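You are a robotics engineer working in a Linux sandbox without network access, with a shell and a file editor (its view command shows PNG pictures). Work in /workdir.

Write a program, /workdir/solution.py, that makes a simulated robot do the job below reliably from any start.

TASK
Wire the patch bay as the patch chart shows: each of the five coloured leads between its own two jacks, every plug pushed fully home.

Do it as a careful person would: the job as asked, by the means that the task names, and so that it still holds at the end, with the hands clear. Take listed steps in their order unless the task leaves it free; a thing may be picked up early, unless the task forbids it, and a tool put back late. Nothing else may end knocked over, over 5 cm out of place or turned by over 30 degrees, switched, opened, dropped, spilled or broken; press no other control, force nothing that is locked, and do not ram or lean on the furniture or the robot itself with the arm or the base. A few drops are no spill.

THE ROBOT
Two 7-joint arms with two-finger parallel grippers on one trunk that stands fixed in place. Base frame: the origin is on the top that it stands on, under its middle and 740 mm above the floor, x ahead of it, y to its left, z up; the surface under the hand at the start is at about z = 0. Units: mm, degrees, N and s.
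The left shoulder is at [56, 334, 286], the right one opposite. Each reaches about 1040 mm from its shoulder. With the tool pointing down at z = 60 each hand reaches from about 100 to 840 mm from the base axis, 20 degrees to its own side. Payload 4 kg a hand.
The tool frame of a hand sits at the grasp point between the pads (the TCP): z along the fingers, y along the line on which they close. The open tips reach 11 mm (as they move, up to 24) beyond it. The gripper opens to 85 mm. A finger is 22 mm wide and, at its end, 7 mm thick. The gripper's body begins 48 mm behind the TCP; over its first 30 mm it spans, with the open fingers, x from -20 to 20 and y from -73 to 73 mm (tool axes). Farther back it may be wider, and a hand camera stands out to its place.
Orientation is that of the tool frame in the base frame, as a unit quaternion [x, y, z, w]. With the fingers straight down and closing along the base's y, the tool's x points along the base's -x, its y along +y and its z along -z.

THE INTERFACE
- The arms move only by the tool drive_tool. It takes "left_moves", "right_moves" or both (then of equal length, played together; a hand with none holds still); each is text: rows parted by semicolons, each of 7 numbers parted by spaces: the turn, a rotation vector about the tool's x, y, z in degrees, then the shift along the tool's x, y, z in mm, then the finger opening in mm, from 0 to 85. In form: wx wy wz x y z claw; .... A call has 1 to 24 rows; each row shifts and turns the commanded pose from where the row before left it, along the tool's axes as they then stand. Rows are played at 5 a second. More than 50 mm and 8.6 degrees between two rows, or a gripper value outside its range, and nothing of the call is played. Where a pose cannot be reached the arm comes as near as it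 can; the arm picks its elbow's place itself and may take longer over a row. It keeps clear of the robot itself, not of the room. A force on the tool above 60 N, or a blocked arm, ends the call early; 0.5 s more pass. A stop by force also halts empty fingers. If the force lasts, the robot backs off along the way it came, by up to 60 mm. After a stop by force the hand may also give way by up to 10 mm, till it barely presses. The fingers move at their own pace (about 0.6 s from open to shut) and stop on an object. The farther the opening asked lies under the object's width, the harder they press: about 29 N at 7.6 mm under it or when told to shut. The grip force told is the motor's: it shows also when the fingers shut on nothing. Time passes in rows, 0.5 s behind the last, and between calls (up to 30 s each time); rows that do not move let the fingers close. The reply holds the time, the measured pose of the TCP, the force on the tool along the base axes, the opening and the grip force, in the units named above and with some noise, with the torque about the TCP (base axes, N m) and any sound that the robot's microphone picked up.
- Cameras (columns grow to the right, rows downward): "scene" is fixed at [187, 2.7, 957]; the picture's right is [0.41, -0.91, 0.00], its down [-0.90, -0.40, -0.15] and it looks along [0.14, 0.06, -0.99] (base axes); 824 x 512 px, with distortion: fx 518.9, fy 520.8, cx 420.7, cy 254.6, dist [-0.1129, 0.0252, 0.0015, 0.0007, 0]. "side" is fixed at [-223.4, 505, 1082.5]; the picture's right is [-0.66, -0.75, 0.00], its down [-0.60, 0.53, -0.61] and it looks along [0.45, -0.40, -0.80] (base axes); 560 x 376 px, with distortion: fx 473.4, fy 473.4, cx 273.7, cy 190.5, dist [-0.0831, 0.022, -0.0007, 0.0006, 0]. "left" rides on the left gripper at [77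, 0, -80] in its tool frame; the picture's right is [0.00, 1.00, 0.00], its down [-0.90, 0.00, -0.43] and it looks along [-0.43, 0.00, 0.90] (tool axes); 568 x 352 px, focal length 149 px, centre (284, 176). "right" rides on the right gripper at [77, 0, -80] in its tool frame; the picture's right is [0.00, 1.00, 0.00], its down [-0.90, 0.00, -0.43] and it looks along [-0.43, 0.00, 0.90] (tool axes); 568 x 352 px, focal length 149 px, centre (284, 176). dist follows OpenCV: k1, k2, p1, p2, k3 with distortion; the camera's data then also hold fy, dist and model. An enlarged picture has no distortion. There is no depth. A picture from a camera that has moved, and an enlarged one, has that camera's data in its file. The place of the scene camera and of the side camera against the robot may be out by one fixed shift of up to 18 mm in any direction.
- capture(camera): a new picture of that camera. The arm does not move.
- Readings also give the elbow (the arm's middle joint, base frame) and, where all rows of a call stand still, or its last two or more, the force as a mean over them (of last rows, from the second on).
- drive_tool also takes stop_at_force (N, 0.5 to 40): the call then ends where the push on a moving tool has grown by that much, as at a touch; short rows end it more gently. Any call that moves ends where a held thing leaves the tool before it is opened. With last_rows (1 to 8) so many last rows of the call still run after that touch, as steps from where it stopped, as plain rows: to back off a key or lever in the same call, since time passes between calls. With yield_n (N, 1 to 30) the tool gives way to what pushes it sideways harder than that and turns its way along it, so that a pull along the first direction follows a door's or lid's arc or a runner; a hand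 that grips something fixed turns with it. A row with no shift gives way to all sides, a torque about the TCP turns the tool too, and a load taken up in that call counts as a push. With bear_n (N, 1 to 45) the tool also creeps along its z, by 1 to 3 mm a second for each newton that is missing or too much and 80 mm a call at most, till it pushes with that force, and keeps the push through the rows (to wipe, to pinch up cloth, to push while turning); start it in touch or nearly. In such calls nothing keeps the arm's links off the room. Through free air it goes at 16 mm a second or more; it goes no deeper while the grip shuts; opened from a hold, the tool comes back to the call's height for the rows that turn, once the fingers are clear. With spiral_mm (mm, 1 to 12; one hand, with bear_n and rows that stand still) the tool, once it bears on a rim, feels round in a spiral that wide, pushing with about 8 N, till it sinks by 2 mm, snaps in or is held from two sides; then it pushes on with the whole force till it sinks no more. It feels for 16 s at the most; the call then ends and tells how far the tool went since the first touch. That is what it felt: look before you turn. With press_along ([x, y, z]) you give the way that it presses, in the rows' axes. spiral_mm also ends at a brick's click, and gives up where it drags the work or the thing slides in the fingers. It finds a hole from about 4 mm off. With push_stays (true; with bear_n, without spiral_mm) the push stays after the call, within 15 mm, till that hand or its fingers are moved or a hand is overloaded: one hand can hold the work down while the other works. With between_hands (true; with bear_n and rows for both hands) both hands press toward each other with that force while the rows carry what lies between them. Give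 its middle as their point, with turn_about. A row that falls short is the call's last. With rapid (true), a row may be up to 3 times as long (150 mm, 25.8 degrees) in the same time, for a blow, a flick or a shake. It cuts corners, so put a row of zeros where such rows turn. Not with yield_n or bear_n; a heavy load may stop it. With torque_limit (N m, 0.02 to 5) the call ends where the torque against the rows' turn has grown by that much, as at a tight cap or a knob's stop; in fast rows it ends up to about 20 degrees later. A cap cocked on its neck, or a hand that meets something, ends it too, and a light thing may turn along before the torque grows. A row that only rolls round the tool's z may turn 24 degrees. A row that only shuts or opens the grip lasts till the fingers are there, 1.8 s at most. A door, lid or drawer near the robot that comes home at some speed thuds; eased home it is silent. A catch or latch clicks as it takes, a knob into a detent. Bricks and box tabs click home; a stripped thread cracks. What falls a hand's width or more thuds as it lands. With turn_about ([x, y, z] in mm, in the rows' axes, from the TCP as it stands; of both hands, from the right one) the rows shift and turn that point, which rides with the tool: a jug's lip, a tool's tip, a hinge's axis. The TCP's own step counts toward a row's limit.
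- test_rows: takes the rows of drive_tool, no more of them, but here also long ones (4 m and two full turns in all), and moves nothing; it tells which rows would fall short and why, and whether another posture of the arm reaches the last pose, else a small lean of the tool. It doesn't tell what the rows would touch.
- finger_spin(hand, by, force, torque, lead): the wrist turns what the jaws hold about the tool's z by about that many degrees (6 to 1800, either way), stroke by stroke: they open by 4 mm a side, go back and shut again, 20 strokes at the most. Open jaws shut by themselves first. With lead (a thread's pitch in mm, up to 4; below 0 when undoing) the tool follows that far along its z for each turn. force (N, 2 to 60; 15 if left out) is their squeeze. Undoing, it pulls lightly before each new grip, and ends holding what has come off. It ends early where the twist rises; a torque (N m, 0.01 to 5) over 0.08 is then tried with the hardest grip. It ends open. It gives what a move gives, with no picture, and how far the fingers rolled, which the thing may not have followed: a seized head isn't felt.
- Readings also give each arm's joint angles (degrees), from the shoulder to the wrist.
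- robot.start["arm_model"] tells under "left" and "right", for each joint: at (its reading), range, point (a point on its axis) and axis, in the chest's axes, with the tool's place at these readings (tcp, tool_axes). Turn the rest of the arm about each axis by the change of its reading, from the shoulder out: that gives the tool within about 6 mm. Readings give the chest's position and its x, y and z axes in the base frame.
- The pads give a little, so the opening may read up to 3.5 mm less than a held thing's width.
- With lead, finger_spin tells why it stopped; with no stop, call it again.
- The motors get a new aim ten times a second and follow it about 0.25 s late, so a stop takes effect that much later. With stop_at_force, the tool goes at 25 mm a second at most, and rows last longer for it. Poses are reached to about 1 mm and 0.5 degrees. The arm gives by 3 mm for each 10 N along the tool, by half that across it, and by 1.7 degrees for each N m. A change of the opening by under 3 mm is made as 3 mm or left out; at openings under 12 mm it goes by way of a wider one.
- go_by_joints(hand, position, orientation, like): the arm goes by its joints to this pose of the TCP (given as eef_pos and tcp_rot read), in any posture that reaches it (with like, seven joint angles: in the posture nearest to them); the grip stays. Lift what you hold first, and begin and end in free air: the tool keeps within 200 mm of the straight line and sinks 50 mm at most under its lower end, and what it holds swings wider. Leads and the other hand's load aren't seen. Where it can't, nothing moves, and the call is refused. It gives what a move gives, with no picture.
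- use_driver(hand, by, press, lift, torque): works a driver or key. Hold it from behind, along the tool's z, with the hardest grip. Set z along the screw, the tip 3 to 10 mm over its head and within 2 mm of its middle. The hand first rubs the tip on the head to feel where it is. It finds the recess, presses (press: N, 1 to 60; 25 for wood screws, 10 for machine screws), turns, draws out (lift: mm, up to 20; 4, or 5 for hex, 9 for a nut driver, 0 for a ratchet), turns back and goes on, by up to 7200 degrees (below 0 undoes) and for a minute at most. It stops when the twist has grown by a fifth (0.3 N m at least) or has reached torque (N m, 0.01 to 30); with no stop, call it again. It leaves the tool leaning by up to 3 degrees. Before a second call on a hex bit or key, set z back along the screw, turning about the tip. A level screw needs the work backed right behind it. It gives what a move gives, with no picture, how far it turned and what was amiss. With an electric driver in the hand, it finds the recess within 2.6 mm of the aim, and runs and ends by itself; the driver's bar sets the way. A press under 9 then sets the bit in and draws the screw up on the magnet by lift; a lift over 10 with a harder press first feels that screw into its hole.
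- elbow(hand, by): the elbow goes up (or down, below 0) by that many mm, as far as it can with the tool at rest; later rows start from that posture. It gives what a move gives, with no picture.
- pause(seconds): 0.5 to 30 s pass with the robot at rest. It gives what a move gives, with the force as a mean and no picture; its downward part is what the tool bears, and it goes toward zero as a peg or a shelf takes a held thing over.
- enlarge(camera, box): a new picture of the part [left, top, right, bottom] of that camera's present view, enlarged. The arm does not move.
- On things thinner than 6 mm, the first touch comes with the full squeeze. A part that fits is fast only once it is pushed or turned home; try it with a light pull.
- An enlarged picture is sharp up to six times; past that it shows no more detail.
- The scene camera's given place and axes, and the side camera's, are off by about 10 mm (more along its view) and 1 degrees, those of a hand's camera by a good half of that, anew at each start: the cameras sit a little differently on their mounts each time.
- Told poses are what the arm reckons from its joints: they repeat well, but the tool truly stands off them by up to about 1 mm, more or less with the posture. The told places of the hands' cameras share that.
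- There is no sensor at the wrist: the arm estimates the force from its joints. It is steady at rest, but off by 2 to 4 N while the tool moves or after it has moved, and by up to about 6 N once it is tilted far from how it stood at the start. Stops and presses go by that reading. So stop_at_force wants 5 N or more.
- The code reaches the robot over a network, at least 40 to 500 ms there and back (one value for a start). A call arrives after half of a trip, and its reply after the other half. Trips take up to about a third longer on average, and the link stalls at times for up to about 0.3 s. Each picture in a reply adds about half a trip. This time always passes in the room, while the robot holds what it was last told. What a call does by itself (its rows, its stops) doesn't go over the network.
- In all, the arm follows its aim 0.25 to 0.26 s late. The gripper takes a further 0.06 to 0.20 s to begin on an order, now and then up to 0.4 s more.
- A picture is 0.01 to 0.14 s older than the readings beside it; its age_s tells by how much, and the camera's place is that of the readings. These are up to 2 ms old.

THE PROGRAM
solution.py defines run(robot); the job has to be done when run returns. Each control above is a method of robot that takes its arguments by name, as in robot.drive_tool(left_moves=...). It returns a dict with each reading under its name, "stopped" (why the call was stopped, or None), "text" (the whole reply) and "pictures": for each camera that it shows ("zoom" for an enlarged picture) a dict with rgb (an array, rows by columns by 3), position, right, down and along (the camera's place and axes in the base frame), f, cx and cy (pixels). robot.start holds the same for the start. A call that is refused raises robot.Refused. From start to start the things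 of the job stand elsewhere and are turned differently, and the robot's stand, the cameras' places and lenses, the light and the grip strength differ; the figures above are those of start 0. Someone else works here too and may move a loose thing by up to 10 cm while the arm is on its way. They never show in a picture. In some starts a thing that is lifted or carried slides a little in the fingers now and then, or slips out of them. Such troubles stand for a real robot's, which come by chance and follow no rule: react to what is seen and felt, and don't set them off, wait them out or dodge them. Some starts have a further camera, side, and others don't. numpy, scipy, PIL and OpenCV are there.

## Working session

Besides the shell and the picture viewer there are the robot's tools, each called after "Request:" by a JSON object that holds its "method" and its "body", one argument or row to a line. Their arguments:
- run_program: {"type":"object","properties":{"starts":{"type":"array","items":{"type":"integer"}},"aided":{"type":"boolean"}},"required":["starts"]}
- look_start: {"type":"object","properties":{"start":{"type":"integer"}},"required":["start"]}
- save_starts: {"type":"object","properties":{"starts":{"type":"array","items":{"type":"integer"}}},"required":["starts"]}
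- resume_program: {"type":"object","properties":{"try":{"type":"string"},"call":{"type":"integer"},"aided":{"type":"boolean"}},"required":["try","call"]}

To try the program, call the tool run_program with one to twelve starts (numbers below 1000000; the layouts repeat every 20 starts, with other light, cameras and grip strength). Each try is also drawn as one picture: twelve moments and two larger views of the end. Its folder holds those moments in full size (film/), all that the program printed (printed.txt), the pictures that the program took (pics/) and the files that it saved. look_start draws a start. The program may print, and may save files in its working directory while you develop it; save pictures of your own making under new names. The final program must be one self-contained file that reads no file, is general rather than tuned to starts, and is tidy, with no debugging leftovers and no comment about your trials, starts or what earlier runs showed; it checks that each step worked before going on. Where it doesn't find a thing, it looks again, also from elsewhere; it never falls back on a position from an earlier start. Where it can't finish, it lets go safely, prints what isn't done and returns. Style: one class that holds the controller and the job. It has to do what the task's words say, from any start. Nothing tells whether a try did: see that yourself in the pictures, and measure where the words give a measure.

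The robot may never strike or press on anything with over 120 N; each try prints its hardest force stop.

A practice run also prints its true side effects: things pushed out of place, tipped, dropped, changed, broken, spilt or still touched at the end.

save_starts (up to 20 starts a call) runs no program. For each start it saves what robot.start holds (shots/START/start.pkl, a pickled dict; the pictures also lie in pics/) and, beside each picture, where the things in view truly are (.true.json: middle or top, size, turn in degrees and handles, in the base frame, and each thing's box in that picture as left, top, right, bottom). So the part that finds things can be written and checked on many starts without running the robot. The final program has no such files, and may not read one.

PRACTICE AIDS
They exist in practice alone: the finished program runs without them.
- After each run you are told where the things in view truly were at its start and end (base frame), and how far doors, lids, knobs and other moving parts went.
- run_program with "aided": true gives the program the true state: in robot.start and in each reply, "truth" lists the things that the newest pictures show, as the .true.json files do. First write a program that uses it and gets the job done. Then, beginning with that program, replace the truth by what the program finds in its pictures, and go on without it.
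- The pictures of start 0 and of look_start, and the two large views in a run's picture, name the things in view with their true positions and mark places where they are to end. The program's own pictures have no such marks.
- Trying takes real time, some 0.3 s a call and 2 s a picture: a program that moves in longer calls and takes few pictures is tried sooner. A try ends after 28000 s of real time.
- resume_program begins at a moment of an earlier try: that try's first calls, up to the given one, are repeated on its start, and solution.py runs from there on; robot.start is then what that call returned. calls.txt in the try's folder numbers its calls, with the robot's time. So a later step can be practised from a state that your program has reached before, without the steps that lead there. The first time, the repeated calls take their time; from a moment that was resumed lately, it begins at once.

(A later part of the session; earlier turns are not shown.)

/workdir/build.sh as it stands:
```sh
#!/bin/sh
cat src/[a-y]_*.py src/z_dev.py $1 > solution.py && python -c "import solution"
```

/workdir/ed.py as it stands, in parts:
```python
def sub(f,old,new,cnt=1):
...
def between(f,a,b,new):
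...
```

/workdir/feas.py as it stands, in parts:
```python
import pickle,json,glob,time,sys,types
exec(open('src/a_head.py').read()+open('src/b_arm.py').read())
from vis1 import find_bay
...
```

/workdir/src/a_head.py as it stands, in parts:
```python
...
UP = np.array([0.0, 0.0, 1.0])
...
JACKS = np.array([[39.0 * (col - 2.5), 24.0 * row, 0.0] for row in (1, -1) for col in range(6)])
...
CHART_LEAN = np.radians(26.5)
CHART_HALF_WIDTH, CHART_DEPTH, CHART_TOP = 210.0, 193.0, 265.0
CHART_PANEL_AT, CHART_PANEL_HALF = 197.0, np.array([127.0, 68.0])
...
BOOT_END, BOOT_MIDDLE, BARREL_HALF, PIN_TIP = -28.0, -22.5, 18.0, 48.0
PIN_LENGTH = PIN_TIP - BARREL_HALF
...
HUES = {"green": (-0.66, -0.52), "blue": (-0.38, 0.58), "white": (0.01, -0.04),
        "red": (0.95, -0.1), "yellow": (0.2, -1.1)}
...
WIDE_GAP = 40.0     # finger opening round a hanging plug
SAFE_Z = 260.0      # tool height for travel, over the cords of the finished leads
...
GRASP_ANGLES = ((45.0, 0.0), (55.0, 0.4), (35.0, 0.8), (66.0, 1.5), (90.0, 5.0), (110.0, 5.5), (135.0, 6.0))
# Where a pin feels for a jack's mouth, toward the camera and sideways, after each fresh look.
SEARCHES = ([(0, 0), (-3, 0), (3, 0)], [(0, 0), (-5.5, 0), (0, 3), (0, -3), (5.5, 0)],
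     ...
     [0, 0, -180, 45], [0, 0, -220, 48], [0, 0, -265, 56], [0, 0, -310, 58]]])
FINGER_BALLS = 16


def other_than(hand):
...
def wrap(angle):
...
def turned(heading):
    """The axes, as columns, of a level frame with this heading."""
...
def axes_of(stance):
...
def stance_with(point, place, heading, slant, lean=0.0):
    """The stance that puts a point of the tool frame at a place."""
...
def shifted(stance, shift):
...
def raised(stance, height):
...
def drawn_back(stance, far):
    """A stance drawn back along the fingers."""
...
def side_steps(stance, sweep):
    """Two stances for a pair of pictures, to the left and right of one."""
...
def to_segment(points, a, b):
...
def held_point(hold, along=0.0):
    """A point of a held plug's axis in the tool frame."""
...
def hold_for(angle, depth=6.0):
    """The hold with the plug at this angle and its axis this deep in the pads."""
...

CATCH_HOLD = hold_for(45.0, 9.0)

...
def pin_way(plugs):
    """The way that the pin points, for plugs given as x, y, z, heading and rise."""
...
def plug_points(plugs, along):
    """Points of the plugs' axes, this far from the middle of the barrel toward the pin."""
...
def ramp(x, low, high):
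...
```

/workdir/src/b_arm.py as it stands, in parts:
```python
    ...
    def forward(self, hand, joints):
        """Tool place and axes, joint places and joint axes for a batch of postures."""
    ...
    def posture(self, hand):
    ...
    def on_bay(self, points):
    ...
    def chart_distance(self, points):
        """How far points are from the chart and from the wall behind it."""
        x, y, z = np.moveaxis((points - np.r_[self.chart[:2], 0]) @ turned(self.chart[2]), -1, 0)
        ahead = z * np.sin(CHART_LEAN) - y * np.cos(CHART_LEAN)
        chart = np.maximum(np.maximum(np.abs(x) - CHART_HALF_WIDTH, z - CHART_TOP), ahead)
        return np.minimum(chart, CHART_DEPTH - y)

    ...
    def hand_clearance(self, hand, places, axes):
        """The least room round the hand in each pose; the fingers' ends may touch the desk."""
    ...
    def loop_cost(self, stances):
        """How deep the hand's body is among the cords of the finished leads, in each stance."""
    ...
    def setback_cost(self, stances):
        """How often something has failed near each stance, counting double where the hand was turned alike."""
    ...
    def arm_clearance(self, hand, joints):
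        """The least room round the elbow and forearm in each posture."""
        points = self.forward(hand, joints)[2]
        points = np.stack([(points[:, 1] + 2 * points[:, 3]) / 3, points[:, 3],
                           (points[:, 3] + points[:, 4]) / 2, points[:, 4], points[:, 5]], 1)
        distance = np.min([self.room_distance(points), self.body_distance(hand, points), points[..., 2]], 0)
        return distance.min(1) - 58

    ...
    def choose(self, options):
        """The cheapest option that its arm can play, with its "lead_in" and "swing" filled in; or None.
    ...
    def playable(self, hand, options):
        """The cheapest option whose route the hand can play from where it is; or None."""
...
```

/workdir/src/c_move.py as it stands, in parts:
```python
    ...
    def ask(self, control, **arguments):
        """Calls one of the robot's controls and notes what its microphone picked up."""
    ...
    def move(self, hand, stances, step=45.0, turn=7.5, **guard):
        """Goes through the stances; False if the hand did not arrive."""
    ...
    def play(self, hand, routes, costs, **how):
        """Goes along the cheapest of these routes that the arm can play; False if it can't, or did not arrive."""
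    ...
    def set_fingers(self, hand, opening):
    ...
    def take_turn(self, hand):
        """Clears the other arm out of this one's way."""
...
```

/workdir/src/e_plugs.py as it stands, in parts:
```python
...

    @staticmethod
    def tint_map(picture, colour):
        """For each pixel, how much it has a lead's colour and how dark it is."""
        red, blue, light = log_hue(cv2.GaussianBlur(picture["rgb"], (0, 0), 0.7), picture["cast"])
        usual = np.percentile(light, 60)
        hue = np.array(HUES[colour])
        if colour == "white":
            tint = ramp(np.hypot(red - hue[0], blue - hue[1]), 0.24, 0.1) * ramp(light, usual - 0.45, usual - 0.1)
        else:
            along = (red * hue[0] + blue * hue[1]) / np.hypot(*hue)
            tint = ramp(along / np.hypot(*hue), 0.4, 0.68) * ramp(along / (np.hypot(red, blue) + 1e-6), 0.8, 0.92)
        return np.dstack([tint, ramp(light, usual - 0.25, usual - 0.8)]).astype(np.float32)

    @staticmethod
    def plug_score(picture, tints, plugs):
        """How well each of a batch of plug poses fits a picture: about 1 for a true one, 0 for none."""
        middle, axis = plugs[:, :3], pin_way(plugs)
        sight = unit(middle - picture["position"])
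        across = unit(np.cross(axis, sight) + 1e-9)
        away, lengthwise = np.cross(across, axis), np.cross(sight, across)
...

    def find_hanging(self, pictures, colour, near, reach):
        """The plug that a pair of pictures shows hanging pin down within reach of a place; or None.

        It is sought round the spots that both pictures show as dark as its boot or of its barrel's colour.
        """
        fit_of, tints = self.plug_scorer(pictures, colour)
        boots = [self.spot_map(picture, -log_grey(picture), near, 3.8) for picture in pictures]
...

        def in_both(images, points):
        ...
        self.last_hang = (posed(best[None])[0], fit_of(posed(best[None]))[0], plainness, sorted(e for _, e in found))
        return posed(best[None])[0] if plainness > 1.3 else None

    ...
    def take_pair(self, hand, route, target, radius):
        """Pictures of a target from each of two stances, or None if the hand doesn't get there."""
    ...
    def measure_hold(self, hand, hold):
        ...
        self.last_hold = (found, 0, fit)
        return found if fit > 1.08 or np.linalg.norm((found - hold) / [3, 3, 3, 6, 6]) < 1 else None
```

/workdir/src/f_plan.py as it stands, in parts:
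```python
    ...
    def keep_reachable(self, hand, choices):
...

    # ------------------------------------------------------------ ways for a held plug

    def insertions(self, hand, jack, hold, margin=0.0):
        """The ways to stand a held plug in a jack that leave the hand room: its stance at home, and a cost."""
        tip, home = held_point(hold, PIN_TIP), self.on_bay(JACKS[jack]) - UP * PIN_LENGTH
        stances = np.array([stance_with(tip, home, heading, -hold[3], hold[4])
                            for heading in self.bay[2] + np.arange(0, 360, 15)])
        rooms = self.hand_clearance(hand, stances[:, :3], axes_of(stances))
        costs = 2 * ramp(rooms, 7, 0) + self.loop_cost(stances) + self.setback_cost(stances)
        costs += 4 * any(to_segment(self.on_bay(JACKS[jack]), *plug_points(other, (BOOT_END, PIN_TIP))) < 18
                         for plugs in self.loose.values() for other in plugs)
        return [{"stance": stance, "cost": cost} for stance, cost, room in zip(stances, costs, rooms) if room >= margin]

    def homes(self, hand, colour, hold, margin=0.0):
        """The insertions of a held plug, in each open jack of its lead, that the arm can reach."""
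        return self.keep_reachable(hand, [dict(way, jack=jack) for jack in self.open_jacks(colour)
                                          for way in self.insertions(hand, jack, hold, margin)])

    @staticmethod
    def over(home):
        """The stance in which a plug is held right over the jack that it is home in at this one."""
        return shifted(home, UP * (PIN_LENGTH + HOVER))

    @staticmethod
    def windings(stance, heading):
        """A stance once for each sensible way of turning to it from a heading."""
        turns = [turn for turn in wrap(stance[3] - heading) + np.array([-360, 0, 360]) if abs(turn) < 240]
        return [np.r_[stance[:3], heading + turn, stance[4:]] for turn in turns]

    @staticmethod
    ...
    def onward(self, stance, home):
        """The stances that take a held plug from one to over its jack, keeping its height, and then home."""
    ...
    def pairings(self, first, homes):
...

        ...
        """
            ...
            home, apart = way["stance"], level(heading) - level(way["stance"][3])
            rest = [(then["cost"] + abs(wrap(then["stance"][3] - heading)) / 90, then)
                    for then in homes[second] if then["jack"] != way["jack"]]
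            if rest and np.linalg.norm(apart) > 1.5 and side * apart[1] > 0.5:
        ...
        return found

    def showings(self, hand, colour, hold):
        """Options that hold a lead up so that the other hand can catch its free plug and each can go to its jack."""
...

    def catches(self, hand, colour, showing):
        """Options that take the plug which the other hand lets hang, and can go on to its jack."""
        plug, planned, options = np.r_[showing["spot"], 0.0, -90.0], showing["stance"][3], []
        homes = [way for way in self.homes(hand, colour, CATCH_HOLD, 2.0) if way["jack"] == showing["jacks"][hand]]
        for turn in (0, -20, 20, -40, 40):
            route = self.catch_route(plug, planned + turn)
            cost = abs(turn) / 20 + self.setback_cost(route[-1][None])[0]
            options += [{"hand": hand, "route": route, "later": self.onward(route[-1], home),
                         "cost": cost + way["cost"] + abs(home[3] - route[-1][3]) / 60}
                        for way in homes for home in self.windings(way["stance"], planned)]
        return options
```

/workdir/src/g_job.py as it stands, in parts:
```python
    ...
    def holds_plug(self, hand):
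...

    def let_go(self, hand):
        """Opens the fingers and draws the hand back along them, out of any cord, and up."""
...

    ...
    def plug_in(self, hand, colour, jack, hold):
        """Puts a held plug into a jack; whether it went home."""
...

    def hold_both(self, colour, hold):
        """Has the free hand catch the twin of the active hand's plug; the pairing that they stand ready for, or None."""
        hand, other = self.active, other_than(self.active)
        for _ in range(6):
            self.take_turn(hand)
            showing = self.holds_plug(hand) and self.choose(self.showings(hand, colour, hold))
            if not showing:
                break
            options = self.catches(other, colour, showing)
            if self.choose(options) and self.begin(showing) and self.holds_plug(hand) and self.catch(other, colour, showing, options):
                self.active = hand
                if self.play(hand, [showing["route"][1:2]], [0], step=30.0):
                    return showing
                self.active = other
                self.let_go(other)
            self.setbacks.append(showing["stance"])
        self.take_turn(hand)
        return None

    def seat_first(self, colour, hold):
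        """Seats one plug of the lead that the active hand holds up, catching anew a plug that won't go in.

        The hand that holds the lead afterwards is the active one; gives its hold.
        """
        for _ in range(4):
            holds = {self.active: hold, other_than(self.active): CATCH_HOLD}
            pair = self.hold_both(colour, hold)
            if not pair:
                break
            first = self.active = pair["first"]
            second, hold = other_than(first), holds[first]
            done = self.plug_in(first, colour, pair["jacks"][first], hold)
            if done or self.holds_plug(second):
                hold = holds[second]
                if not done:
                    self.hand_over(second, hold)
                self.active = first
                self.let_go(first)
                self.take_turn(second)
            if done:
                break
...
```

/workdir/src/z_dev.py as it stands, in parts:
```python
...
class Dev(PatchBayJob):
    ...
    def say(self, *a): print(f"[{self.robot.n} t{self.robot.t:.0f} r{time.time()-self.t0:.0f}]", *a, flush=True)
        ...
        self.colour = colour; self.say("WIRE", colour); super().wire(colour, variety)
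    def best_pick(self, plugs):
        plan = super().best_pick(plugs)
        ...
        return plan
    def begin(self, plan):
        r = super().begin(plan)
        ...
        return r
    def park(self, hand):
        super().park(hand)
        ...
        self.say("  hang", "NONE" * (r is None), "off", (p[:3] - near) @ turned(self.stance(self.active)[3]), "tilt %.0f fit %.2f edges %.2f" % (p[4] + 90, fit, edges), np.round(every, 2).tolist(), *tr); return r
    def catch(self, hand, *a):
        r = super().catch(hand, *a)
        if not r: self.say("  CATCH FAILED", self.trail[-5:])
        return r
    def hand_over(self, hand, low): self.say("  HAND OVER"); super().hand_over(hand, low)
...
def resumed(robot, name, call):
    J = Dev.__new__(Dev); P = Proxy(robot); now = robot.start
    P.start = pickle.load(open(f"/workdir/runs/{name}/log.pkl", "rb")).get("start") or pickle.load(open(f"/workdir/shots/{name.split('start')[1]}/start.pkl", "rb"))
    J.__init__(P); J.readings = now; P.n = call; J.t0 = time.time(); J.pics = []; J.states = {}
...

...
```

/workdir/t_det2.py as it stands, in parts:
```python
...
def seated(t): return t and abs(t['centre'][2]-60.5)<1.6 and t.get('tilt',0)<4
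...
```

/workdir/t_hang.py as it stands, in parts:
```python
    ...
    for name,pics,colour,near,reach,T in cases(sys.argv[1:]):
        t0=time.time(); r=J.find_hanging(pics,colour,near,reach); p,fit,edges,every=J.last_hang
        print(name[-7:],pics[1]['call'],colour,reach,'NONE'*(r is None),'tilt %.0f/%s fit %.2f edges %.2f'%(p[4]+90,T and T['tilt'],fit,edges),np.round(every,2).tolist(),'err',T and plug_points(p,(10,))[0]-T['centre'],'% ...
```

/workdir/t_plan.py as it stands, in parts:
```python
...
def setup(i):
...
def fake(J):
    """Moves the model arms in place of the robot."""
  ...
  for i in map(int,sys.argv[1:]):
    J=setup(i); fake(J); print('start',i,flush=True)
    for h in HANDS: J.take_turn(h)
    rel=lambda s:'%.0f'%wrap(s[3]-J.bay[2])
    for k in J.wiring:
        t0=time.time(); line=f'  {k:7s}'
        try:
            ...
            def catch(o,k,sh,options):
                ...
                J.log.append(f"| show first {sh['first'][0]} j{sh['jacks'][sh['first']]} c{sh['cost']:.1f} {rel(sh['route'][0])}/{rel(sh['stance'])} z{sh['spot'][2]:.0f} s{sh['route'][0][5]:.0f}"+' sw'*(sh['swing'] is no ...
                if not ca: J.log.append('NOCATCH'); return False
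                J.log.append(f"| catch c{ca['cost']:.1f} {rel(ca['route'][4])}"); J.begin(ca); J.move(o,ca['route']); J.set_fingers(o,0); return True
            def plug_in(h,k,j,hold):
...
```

```bash
cd /workdir; cat > /tmp/e.py <<'E'
import sys; sys.path.insert(0,'/workdir')
from ed import *
# hanging plug: threshold as argument
sub('e_plugs.py','def find_hanging(self, pictures, colour, near, reach):','def find_hanging(self, pictures, colour, near, reach, least):')
sub('e_plugs.py','if plainness > 1.3 else None','if plainness > least else None')
sub('e_plugs.py','return found if fit > 1.08 or np.linalg.norm((found - hold) / [3, 3, 3, 6, 6]) < 1 else None',
    'return found if fit > 1.08 or (fit > 0.8 and np.linalg.norm((found - hold) / [6, 3, 6, 14, 6]) < 1) else None')
# wall and arm
sub('b_arm.py','return np.minimum(chart, CHART_DEPTH - y)','''wall = WALL_BEHIND - WALL_ASKEW * np.maximum(np.abs(x) - CHART_HALF_WIDTH, 0) - y
        return np.minimum(chart, wall)''')
sub('a_head.py','CHART_HALF_WIDTH, CHART_DEPTH, CHART_TOP = 210.0, 193.0, 265.0','''CHART_HALF_WIDTH, CHART_TOP = 210.0, 265.0
WALL_BEHIND, WALL_ASKEW = 163.0, 0.12       # the least room to the wall, and how much of it a mm sideways may cost''')
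sub('b_arm.py','return distance.min(1) - 58','return (distance - ARM_RADII).min(1)')
sub('a_head.py','FINGER_BALLS = 16\n','FINGER_BALLS = 16\nARM_RADII = np.array([60.0, 78.0, 62.0, 54.0, 60.0])    # upper arm, elbow, forearm twice and wrist\n')
# swing in legs
between('c_move.py','    def begin(self, plan):','    def park(','''    def swing(self, hand, posture):
        """Takes the arm to a posture by its joints, in legs short enough for it to find its way; whether it did."""
        joints = np.linspace(self.posture(hand), posture, 25)
        places, axes, _, _ = self.forward(hand, joints)
        turn = Rotation.from_matrix(axes[1:] @ axes[:-1].transpose(0, 2, 1)).magnitude().sum()
        for k in np.linspace(0, 24, 2 + int(np.degrees(turn) / 130)).astype(int)[1:]:
            try:
                self.readings = self.ask("go_by_joints", hand=hand, position=places[k].tolist(),
                                         orientation=Rotation.from_matrix(axes[k]).as_quat().tolist(),
                                         like=np.degrees(joints[k]).tolist())
            except self.robot.Refused:
                return False
            if self.readings["stopped"]:
                return False
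        return True

    def begin(self, plan):
        """Brings the hand to the first stance of a chosen plan; whether it arrived."""
        hand = plan["hand"]
        self.parked.discard(hand)
        if plan["swing"] is not None:
            self.move(hand, [raised(self.stance(hand), SAFE_Z)])
            if not self.swing(hand, plan["swing"]):
                return False
        return self.move(hand, [*plan["lead_in"], plan["route"][0]])

''')
# catching
between('f_plan.py','    @staticmethod\n    def catch_route(','    # ------------------------------------------------------------ ways for a held plug','''    @staticmethod
    def catch_route(stance, far):
        """The stances from the two for a look at a hanging plug, from so far, to the one that takes it."""
        return [*side_steps(drawn_back(stance, far), 80.0), drawn_back(stance, 50), stance]

    def catch_ways(self, plug, planned):
        """Options that take a hanging plug from about the planned heading; the pads right what they meet askew."""
        options = []
        for turn, (angle, cost), most in product((0, -20, 20, -40, 40), CATCH_ANGLES, (8, 20, 45)):
            x, y, z = pin_way(plug) @ turned(planned + turn)
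            slant, lean = np.degrees([np.arcsin(x), np.arctan2(y, -z)])
            hold, taken = hold_for(angle, CATCH_DEPTH), np.clip(lean, -most, most)
            stance = stance_with(held_point(hold), plug[:3], planned + turn, slant - angle, taken)
            if abs(lean - taken) < 25 and abs(lean) > most - 25:
                options.append({"route": self.catch_route(stance, 100), "hold": hold,
                                "cost": cost + abs(turn) / 30 + abs(taken) / 40 + ((lean - taken) / 18) ** 2})
        return options

''')
sub('a_head.py','CATCH_HOLD = hold_for(45.0, 9.0)','CATCH_HOLD = hold_for(45.0, CATCH_DEPTH)')
sub('a_head.py','# Where a pin feels','CATCH_ANGLES, CATCH_DEPTH = ((45.0, 0.0), (55.0, 0.6), (35.0, 0.8)), 9.0\n# Where a pin feels')
between('f_plan.py','    def catches(',None,'''    def catches(self, hand, colour, showing):
        """Options that look at the plug which the other hand lets hang, take it and can go on to its jack."""
        planned, options = showing["stance"][3], []
        homes = [way for way in self.homes(hand, colour, CATCH_HOLD, 2.0) if way["jack"] == showing["jacks"][hand]
                 and (hand == showing["first"] or way["beside_twin"] < np.inf)]
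        for turn in (0, -20, 20, -40, 40):
            stance = stance_with(held_point(CATCH_HOLD), showing["spot"], planned + turn, -CATCH_HOLD[3])
            cost = abs(turn) / 20 + self.setback_cost(stance[None])[0]
            options += [{"hand": hand, "route": self.catch_route(stance, 150), "later": self.onward(stance, home),
                         "cost": cost + way["cost"] + abs(home[3] - stance[3]) / 60}
                        for way in homes for home in self.windings(way["stance"], planned)]
        return options
''')
between('f_plan.py','    def insertions(','    @staticmethod\n    def over(','''    def insertions(self, hand, jack, hold, margin=0.0):
        """The ways to stand a held plug in a jack that leave the hand room: its stance at home, and a cost."""
        tip, home = held_point(hold, PIN_TIP), self.on_bay(JACKS[jack]) - UP * PIN_LENGTH
        headings = np.arange(0.0, 360.0, 15.0)
        stances = np.array([stance_with(tip, home, self.bay[2] + heading, -hold[3], hold[4]) for heading in headings])
        rooms = self.hand_clearance(hand, stances[:, :3], axes_of(stances))
        costs = 2 * ramp(rooms, 7, 0) + self.loop_cost(stances) + self.setback_cost(stances)
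        for other in self.seated:
            x, y, _ = np.moveaxis((JACKS[other] - JACKS[jack]) @ turned(headings), -1, 0)
            costs += 3 * ramp(np.abs(y), 26, 14) * ramp(x, 85, 45) * (x > 0)      # over the cord of a neighbour
        costs += 4 * any(to_segment(self.on_bay(JACKS[jack]), *plug_points(other, (BOOT_END, PIN_TIP))) < 18
                         for plugs in self.loose.values() for other in plugs)
        return [{"jack": jack, "stance": stance, "cost": cost}
                for stance, cost, room in zip(stances, costs, rooms) if room >= margin]

    def homes(self, hand, colour, hold, margin=0.0):
        """The insertions of a held plug in its lead's jacks that the arm can reach, with their cost as the second."""
        ways = []
        for jack, twin in (self.wiring[colour], self.wiring[colour][::-1]):
            self.seated[twin] = colour
            costs = {way["stance"][3]: way["cost"] for way in self.insertions(hand, jack, hold, margin)}
            del self.seated[twin]
            ways += [dict(way, beside_twin=costs.get(way["stance"][3], np.inf))
                     for way in self.insertions(hand, jack, hold, margin)]
        return self.keep_reachable(hand, ways)

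''')
sub('f_plan.py','''            rest = [(then["cost"] + abs(wrap(then["stance"][3] - heading)) / 90, then)
                    for then in homes[second] if then["jack"] != way["jack"]]''','''            rest = [(then["beside_twin"] + abs(wrap(then["stance"][3] - heading)) / 90, then)
                    for then in homes[second] if then["jack"] != way["jack"] and then["beside_twin"] < np.inf]''')
between('g_job.py','    def catch(','    def let_go(','''    def sight_hanging(self, hand, colour, route, near, reach, least):
        """Looks for a hanging plug from the first two stances of a route; its pose, or None."""
        pictures = self.take_pair(hand, route[:2], near + [[0, 0, 30], [0, 0, -50]], reach)
        return self.find_hanging(pictures, colour, near, reach, least) if pictures else None

    def catch(self, hand, colour, showing, options):
        """Grasps the plug that hangs from the other hand; the hold, or None with the hand empty."""
        self.active = hand
        plan = self.choose(options)
        self.set_fingers(hand, WIDE_GAP)
        if not (plan and self.begin(plan)):
            return None
        self.ask("pause", seconds=5)
        plug = self.sight_hanging(hand, colour, plan["route"], showing["spot"], 90.0, 1.25)
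        for _ in range(4):
            way = plug is not None and self.playable(hand, self.catch_ways(plug, showing["stance"][3]))
            if not way:
                break
            before, plug = plug, self.sight_hanging(hand, colour, way["route"], plug[:3], 30.0, 1.45)
            if plug is not None and np.linalg.norm(plug[:3] - before[:3]) < 12:
                route = [shifted(stance, plug[:3] - before[:3]) for stance in way["route"][2:]]
                if self.move(hand, route, step=12.0):
                    self.set_fingers(hand, 0.0)
                    if self.holds_plug(hand):
                        return way["hold"]
                    self.set_fingers(hand, WIDE_GAP)
                self.move(hand, route[:1], step=12.0)
                self.ask("pause", seconds=6)
        self.play(hand, [plan["route"][1:2]], [0])
        return None

''')
between('g_job.py','    def hold_both(','    def best_pick(','''    def hold_both(self, colour, hold):
        """Has the free hand catch the twin of the active hand's plug; the pairing that they stand ready for, or None."""
        hand, other = self.active, other_than(self.active)
        for _ in range(6):
            self.take_turn(hand)
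            showing = self.holds_plug(hand) and self.choose(self.showings(hand, colour, hold))
            if not showing:
                break
            options = self.catches(other, colour, showing)
            shown = self.choose(options) and self.begin(showing) and self.holds_plug(hand)
            caught = self.catch(other, colour, showing, options) if shown else None
            if caught is not None:
                self.play(other, [[raised(showing["stance"], self.stance(other)[2] + 25)]], [0], step=30.0)
                self.active = hand
                ready = self.play(hand, [showing["route"][1:2]], [0], step=30.0)
                self.active = other
                if ready:
                    self.play(other, [[showing["stance"]]], [0], step=30.0)
                    return dict(showing, holds={hand: hold, other: caught})
                self.let_go(other)
            self.setbacks.append(showing["stance"])
        self.take_turn(hand)
        return None

    def seat_first(self, colour, hold):
        """Seats one plug of the lead that the active hand holds up, catching anew a plug that won't go in.

        The hand that holds the lead afterwards is the active one; gives its hold.
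        """
        for _ in range(4):
            pair = self.hold_both(colour, hold)
            if not pair:
                break
            first = self.active = pair["first"]
            second, hold = other_than(first), pair["holds"][first]
            done = self.plug_in(first, colour, pair["jacks"][first], hold)
            if done or self.holds_plug(second):
                hold = pair["holds"][second]
                if not done:
                    self.hand_over(second, hold)
                self.active = first
                self.let_go(first)
                self.take_turn(second)
            if done:
                break
        return hold

''')
# dev
sub('z_dev.py','''    def find_hanging(self, pictures, colour, near, reach):
        r = super().find_hanging(pictures, colour, near, reach);''','''    def find_hanging(self, pictures, colour, near, reach, least):
        r = super().find_hanging(pictures, colour, near, reach, least);''')
sub('z_dev.py','''        if not r: self.say("  CATCH FAILED", self.trail[-5:])''','''        if r is None: self.say("  CATCH FAILED", self.trail[-5:])
        else: self.say("  caught angle", r[3], "head %.0f" % wrap(self.stance(hand)[3] - self.bay[2]), self.stance(hand)[4:])''')
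E
python /tmp/e.py; sed -i 's/J.find_hanging(pics,colour,near,reach)/J.find_hanging(pics,colour,near,reach,1.3)/' t_hang.py
python - <<'E'
s=open('/workdir/t_plan.py').read()
s=s.replace("if not ca: J.log.append('NOCATCH'); return False","if not ca: J.log.append('NOCATCH'); return None")
s=s.replace("""J.log.append(f"| catch c{ca['cost']:.1f} {rel(ca['route'][4])}"); J.begin(ca); J.move(o,ca['route']); J.set_fingers(o,0); return True""",
"""J.begin(ca); J.move(o,ca['route'][:2]); w=J.playable(o,J.catch_ways(np.r_[sh['spot']+rng.uniform(-1,1,3)*[25,45,12]+[0,0,12],rng.uniform(0,360),-90+rng.choice([4,4,32])],sh['stance'][3]))
                if not w: J.log.append('NOWAY'); return None
                J.log.append(f"| catch c{ca['cost']:.1f} {rel(ca['route'][3])}>{rel(w['route'][3])} a{w['hold'][3]:.0f}"); J.move(o,w['route']); J.set_fingers(o,0); return w['hold']""")
s=s.replace("J=setup(i); fake(J);","J=setup(i); rng=np.random.default_rng(i); fake(J);")
s=s.replace("    for k in J.wiring:\n","    for k in [{c[0]:c for c in HUES}[x] for x in os.environ.get('ORD','gbrwy')]:\n")
open('/workdir/t_plan.py','w').write(s)
E
export OMP_NUM_THREADS=1 OPENBLAS_NUM_THREADS=1; (ORD=gbrwy timeout 560 python t_plan.py 1 2 5 7 4 0 3 6 8 11 > /tmp/p1.txt 2>&1 &) ; ORD=gbwry timeout 560 python t_plan.py 1 2 5 7 4 0 3 6 8 11 > /tmp/p2.txt 2>&1; sleep 10; cut -c1-220 /tmp/p1.txt
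```

```text
start 1
  green  l c1.2 a45 r0 h-9 lift480 | show first l j8 c1.1 -150/33 z165 s-45 sw | catch c1.4 33>33 a45 | in8 -150 | in3 30  7s
  blue   r c0.6 a45 r0 h-78 lift480 | show first l j7 c3.1 33/-150 z251 s-45 sw | catch c0.7 -150>-150 a45 | in7 -150 | in2 75  5s
  red    l c0.1 a45 r0 h-132 lift480 | show first l j0 c0.9 -150/33 z165 s-45 sw | catch c1.9 13>13 a45 | in0 -150 | in10 30  4s
  white  l c1.9 a55 r6 h-121 lift420 | show first r j11 c6.5 -50/60 z251 s-45 | catch c0.8 60>40 a45 | in11 60 | in1 75  4s
  yellow r c1.0 a45 r0 h-85 lift420 | show first r j5 c1.5 60/-132 z165 s-45 sw | catch c0.5 -132>-132 a45 | in5 60 | in6 -135  4s
start 2
  green  l c2.6 a55 r0 h-25 lift480 | show first l j8 c3.7 -105/64 z165 s-45 sw | catch c3.5 24>24 a45 | in8 -120 | in3 60 SETB1 6s
  blue   r c2.5 a66 r0 h-96 lift480 FAILED ValueError('too many values to unpack (expected 1)')  1s
  red    l c0.5 a45 r0 h-107 lift480 | show first l j0 c0.6 -150/36 z165 s-45 | catch c2.6 16>16 a45 | in0 -150 | in10 30  4s
  white  l c5.2 a66 r6 h-84 lift480 | show first l j1 c8.1 -180/9 z165 s-45 | catch c1.8 29>9 a45 | in1 -180 | in11 30  4s
  yellow r c0.9 a45 r0 h-101 lift480 | show first r j5 c1.4 15/-128 z245 s-45 sw | catch c1.0 -128>-128 a45 | in5 15 | in6 -135  4s
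start 5
  green  l c1.7 a55 r0 h-1 lift480 | show first l j8 c1.3 -135/62 z245 s-45 sw | catch c3.6 22>22 a35 | in8 -135 | in3 60  4s
  blue   r c0.9 a55 r0 h-100 lift480 | show first l j7 c4.7 34/-150 z183 s-45 sw | catch c1.4 -130>-150 a45 | in7 -150 | in2 60  4s
  red    l c0.5 a55 r0 h-90 lift420 | show first l j0 c0.9 -120/34 z165 s-45 sw | catch c2.0 14>14 a45 | in0 -120 | in10 30  5s
  white  l c5.1 a90 r0 h-68 lift480 FAILED ValueError('too many values to unpack (expected 1)')  3s
  yellow r c0.8 a45 r0 h-97 lift480 | show first r j5 c1.5 30/-130 z245 s-45 sw | catch c0.8 -130>-110 a45 | in5 30 | in6 -135  3s
start 7
  green  l c1.2 a45 r0 h3 lift480 | show first l j8 c1.2 -135/15 z165 s-45 sw | catch c2.7 15>15 a45 | in8 -135 | in3 15  3s
  blue   r c2.2 a55 r0 h-60 lift480 FAILED ValueError('too many values to unpack (expected 1)')  1s
  red    l c0.7 a45 r0 h-100 lift480 | show first l j0 c0.8 -135/15 z165 s-45 | catch c1.8 -5>-5 a45 | in0 -135 | in10 15  4s
  white  l c1.5 a55 r0 h-78 lift480 | show first r j11 c7.8 -122/30 z251 s-45 NOWAY | show first r j11 c7.3 -122/30 z183 s-45 | catch c1.6 10>10 a45 | in11 0 | in1 -180 SETB1 5s
  yellow l c1.8 a55 r0 h-100 lift480 | show first l j6 c1.6 -120/42 z245 s-45 sw NOWAY | show first l j6 c0.4 -135/42 z165 s-45 | catch c2.5 2>2 a45 | in6 -135 | in5 0 SETB1 5s
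start 4
  green  l c1.7 a66 r0 h34 lift480 | show first r j8 c4.4 141/15 z183 s-45 sw | catch c1.6 35>35 a45 | in8 30 | in3 135 SETB2 10s
  blue   r c1.3 a55 r0 h-79 lift360 | show first l j7 c3.7 56/165 z251 s-45 sw | catch c0.7 165>165 a45 | in7 150 | in2 75  7s
  red    l c0.5 a45 r0 h-55 lift360 | show first l j0 c1.6 165/29 z165 s-45 sw | catch c0.7 29>29 a45 | in0 165 | in10 45  5s
  white  l c2.0 a66 r0 h-66 lift480 | show first r j1 c7.5 -164/90 z211 s-10 sw | catch c3.3 50>70 a55 | in1 75 | in11 90  5s
  yellow l c2.4 a66 r0 h-78 lift480 | show first l j6 c2.2 165/29 z165 s-10 sw | catch c0.5 29>29 a45 | in6 165 | in5 30  5s
start 0
  green  l c0.6 a45 r0 h0 lift480 | show first l j8 c1.3 150/20 z165 s-45 sw | catch c0.5 20>20 a45 | in8 150 | in3 15  7s
  blue   r c0.9 a45 r0 h-92 lift480 | show first r j7 c2.1 -90/133 z165 s-45 sw NOCATCH | show first r j7 c2.0 -75/160 z245 s-45 | catch c0.9 160>-180 a45 | in7 -90 | in2 165 SETB1 7s
  red    l c1.3 a55 r0 h-90 lift480 | show first l j0 c1.5 150/20 z245 s-45 sw | catch c0.5 20>20 a45 | in0 150 | in10 30  5s
  white  r c4.5 a66 r-6 h-108 lift480 | show first r j11 c2.2 30/133 z165 s-45 sw | catch c3.7 153>153 a45 | in11 30 | in1 90  5s
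  yellow l c2.5 a55 r0 h-50 lift480 | show first l j6 c1.3 165/48 z245 s-45 sw | catch c1.4 28>28 a45 | in6 165 | in5 45  4s
start 3
  green  l c0.2 a45 r0 h-18 lift480 | show first l j8 c1.3 135/13 z165 s-45 sw | catch c0.6 13>13 a45 | in8 135 | in3 15  5s
  blue   r c0.7 a45 r0 h-107 lift480 | show first l j7 c3.5 13/135 z251 s-45 sw | catch c0.6 135>135 a45 | in7 135 | in2 75  3s
  red    l c0.9 a45 r0 h-91 lift280 | show first l j0 c1.7 135/13 z165 s-45 sw | catch c0.6 13>13 a45 | in0 135 | in10 30  7s
  white  l c0.8 a45 r0 h-91 lift480 | show first r j11 c3.1 126/15 z251 s-45 sw | catch c0.5 15>15 a45 | in11 30 | in1 105  6s
  yellow r c1.2 a55 r0 h-100 lift480 | show first r j5 c2.3 30/-124 z245 s-45 sw NOWAY | show first l j6 c2.4 13/-90 z251 s-45 | catch c6.7 -110>-90 a35 | in6 -90 | in5 15 SETB3 10s
start 6
  green  r c2.0 a66 r0 h10 lift480 | show first r j3 c1.7 45/-119 z245 s-45 sw NOCATCH | show first r j3 c0.5 45/-174 z165 s-45 | catch c1.7 166>-174 a45 | in3 45 | in8 165 SETB1 7s
  blue   l c1.6 a55 r0 h-88 lift420 | show first l j2 c2.0 150/-64 z245 s-45 sw | catch c3.2 -64>-64 a45 | in2 150 | in7 -75  3s
  red    l c1.0 a45 r0 h-103 lift480 | show first l j0 c0.8 165/18 z245 s-45 sw | catch c0.8 18>18 a45 | in0 165 | in10 15  7s
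  white  r c1.9 a55 r0 h-67 lift480 | show first r j11 c3.0 15/131 z165 s-10 sw | catch c4.2 151>131 a45 | in11 15 | in1 105  4s
  yellow l c2.4 a55 r0 h-74 lift480 | show first l j6 c1.6 165/46 z245 s-45 sw | catch c2.5 6>46 a45 | in6 165 | in5 45  3s
start 8
  green  l c1.7 a55 r0 h4 lift480 | show first l j8 c1.3 -135/42 z165 s-45 sw | catch c3.0 2>2 a45 | in8 -135 | in3 0  5s
  blue   r c0.8 a55 r0 h-96 lift480 | show first r j2 c7.0 0/-178 z165 s-45 sw | catch c2.6 -138>-178 a55 | in2 60 | in7 -180  4s
  red    l c1.5 a55 r0 h-97 lift480 | show first l j0 c0.3 -135/14 z245 s-45 | catch c2.6 -6>-6 a45 | in0 -135 | in10 15  4s
  white  l c2.8 a66 r0 h-77 lift480 PARKFAIL PARKFAIL | show first l j11 c6.0 -120/42 z205 s-45 sw | catch c7.4 2>2 a35 | in11 -120 | in1 0  5s
  yellow r c2.2 a66 r0 h-63 lift480 | show first r j5 c1.2 0/-123 z245 s-45 sw | catch c2.3 -123>-163 a55 | in5 0 | in6 -120  4s
start 11
  green  l c2.8 a66 r0 h-11 lift480 | show first l j8 c1.4 -120/66 z245 s-45 sw | catch c3.5 26>26 a45 | in8 -120 | in3 60  4s
  blue   r c1.4 a55 r0 h-79 lift480 | show first l j7 c4.7 39/-150 z183 s-45 sw | catch c1.4 -130>-150 a45 | in7 -150 | in2 60  3s
  red    l c3.5 a66 r0 h-69 lift480 | show first l j0 c0.5 -120/39 z165 s-45 | catch c2.0 19>39 a55 | in0 -120 | in10 75  5s
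  white  l c5.3 a90 r0 h-68 lift480 FAILED ValueError('too many values to unpack (expected 1)')  3s
  yellow r c1.6 a55 r0 h-87 lift480 | show first r j5 c1.9 15/-126 z245 s-45 sw | catch c2.4 -126>-126 a45 | in5 15 | in6 -120  3s
```

```bash
grep -v "green\|blue" /tmp/p2.txt | cut -c1-220
```

```text
start 1
  white  l c1.8 a66 r0 h-121 lift420 | show first l j1 c1.2 -165/33 z165 s-45 sw | catch c2.5 13>33 a35 | in1 -165 | in11 45  4s
  red    l c0.4 a45 r0 h-132 lift420 FAILED AssertionError() | show first l j10 c4.9 -150/60 z165 s-45 | catch c6.2 20>20 a35 | in10 -150 | NOIN 5s
  yellow r c0.8 a45 r0 h-85 lift480 | show first r j5 c1.4 60/-132 z165 s-45 sw | catch c0.7 -132>-132 a45 | in5 60 | in6 -135 SETB1 3s
start 2
  white  l c4.7 a66 r6 h-84 lift480 | show first l j11 c1.5 -135/64 z245 s-45 sw NOWAY | show first l j1 c1.1 -165/36 z165 s-45 sw | catch c2.9 16>-4 a45 | in1 -165 | in11 30 SETB3 7s
  red    l c0.5 a45 r0 h-107 lift480 | show first l j10 c4.8 -120/64 z245 s-45 | catch c7.6 24>64 a45 | in10 -120 | in0 75  4s
  yellow r c1.2 a45 r0 h-101 lift480 | show first r j5 c1.4 60/-128 z165 s-45 sw | catch c0.8 -128>-128 a45 | in5 60 | in6 -135  3s
start 5
  white  l c5.1 a90 r0 h-68 lift480 | show first l j1 c4.3 -165/7 z165 s-45 | catch c1.1 7>-13 a45 | NOIN | show first r j11 c1.7 30/-158 z165 s-45 sw | catch c2.0 -138>-118 a45 | in11 30 | in1 -165 SETB1 7s
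  red    l c2.2 a66 r0 h-90 lift480 FAILED ValueError('too many values to unpack (expected 1)')  2s
  yellow r c1.7 a45 r0 h-97 lift480 | show first r j5 c1.5 30/-130 z245 s-45 sw | catch c0.4 -130>-130 a45 | in5 30 | in6 -135  4s
start 7
  white  l c1.5 a55 r0 h-78 lift480 | show first l j11 c1.6 -135/42 z165 s-45 | catch c9.9 2>2 a35 | in11 -135 | in1 0  3s
  red    l c0.2 a45 r0 h-100 lift480 FAILED ValueError('too many values to unpack (expected 1)')  8s
  yellow r c1.0 a55 r0 h-100 lift480 | show first r j5 c2.3 30/-122 z205 s-45 sw | catch c0.3 -122>-122 a55 | in5 30 | in6 -120 SETB6 3s
start 4
  white  l c2.0 a66 r0 h-66 lift480 | show first l j1 c1.6 165/29 z245 s-45 sw | catch c0.5 29>29 a45 | in1 165 | in11 45  7s
  red    l c0.8 a45 r0 h-55 lift480 FAILED AssertionError() | show first l j0 c3.2 165/-26 z245 s-45 sw | catch c11.0 14>14 a45 | in0 165 | NOIN 9s
  yellow r c1.3 a55 r0 h-78 lift480 | show first r j5 c2.0 30/141 z245 s-45 | catch c3.4 161>161 a45 | in5 30 | in6 165 SETB2 3s
start 0
  white  l c4.3 a66 r6 h-108 lift480 | show first l j1 c1.5 150/20 z245 s-45 sw | catch c0.6 20>20 a45 | in1 150 | in11 30  6s
  red    l c1.0 a45 r0 h-90 lift280 | show first l j0 c2.6 165/-34 z245 s-45 sw | catch c3.9 -54>-54 a45 | in0 165 | in10 -105 SETB2 9s
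  yellow r c2.1 a55 r0 h-50 lift480 | show first r j5 c1.8 15/160 z245 s-45 sw | catch c0.8 160>160 a45 | in5 15 | in6 165  3s
start 3
  white  l c0.8 a45 r0 h-91 lift480 | show first l j1 c1.6 135/13 z245 s-45 sw | catch c0.6 13>13 a45 | in1 135 | in11 30  5s
  red    l c0.7 a45 r0 h-91 lift280 FAILED AssertionError() | show first l j0 c5.1 135/-42 z245 s-45 sw | catch c13.4 -2>-2 a45 | in0 135 | NOIN 5s
  yellow r c1.4 a55 r0 h-100 lift480 FAILED ValueError('too many values to unpack (expected 1)')  11s
start 6
  white  r c1.3 a55 r0 h-67 lift480 | show first r j11 c4.3 30/131 z165 s-10 sw | catch c2.3 151>131 a45 | in11 30 | in1 135 SETB2 7s
  red    l c0.6 a45 r0 h-103 lift280 | show first l j0 c2.4 165/-37 z245 s-45 sw | catch c4.2 -57>-77 a35 | in0 165 | in10 -90 SETB2 7s
  yellow r c2.2 a55 r0 h-74 lift480 | show first r j5 c1.7 15/158 z245 s-45 sw | catch c1.1 158>158 a45 | in5 15 | in6 165  3s
start 8
  white  l c2.5 a55 r0 h-77 lift480 | show first l j1 c1.6 -165/14 z165 s-10 | catch c2.2 -6>-6 a45 | in1 -165 | in11 15  4s
  red    l c0.4 a45 r0 h-97 lift480 | show first l j10 c3.8 -150/42 z245 s-45 | catch c4.7 22>22 a45 | in10 -150 | in0 75  5s
  yellow l c3.4 a66 r0 h-63 lift420 | show first l j6 c1.4 -120/42 z245 s-45 sw NOWAY | show first l j6 c0.3 -135/42 z165 s-45 | catch c2.5 22>22 a45 | in6 -135 | in5 45 SETB1 8s
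start 11
  white  l c5.4 a90 r0 h-68 lift480 FAILED ValueError('too many values to unpack (expected 1)')  7s
  red    l c2.9 a66 r0 h-69 lift480 FAILED ValueError('too many values to unpack (expected 1)')  2s
  yellow r c1.5 a55 r0 h-87 lift480 | show first r j5 c1.1 15/-99 z245 s-45 sw | catch c6.8 -139>-99 a45 | in5 15 | in6 -105 SETB6 3s
```

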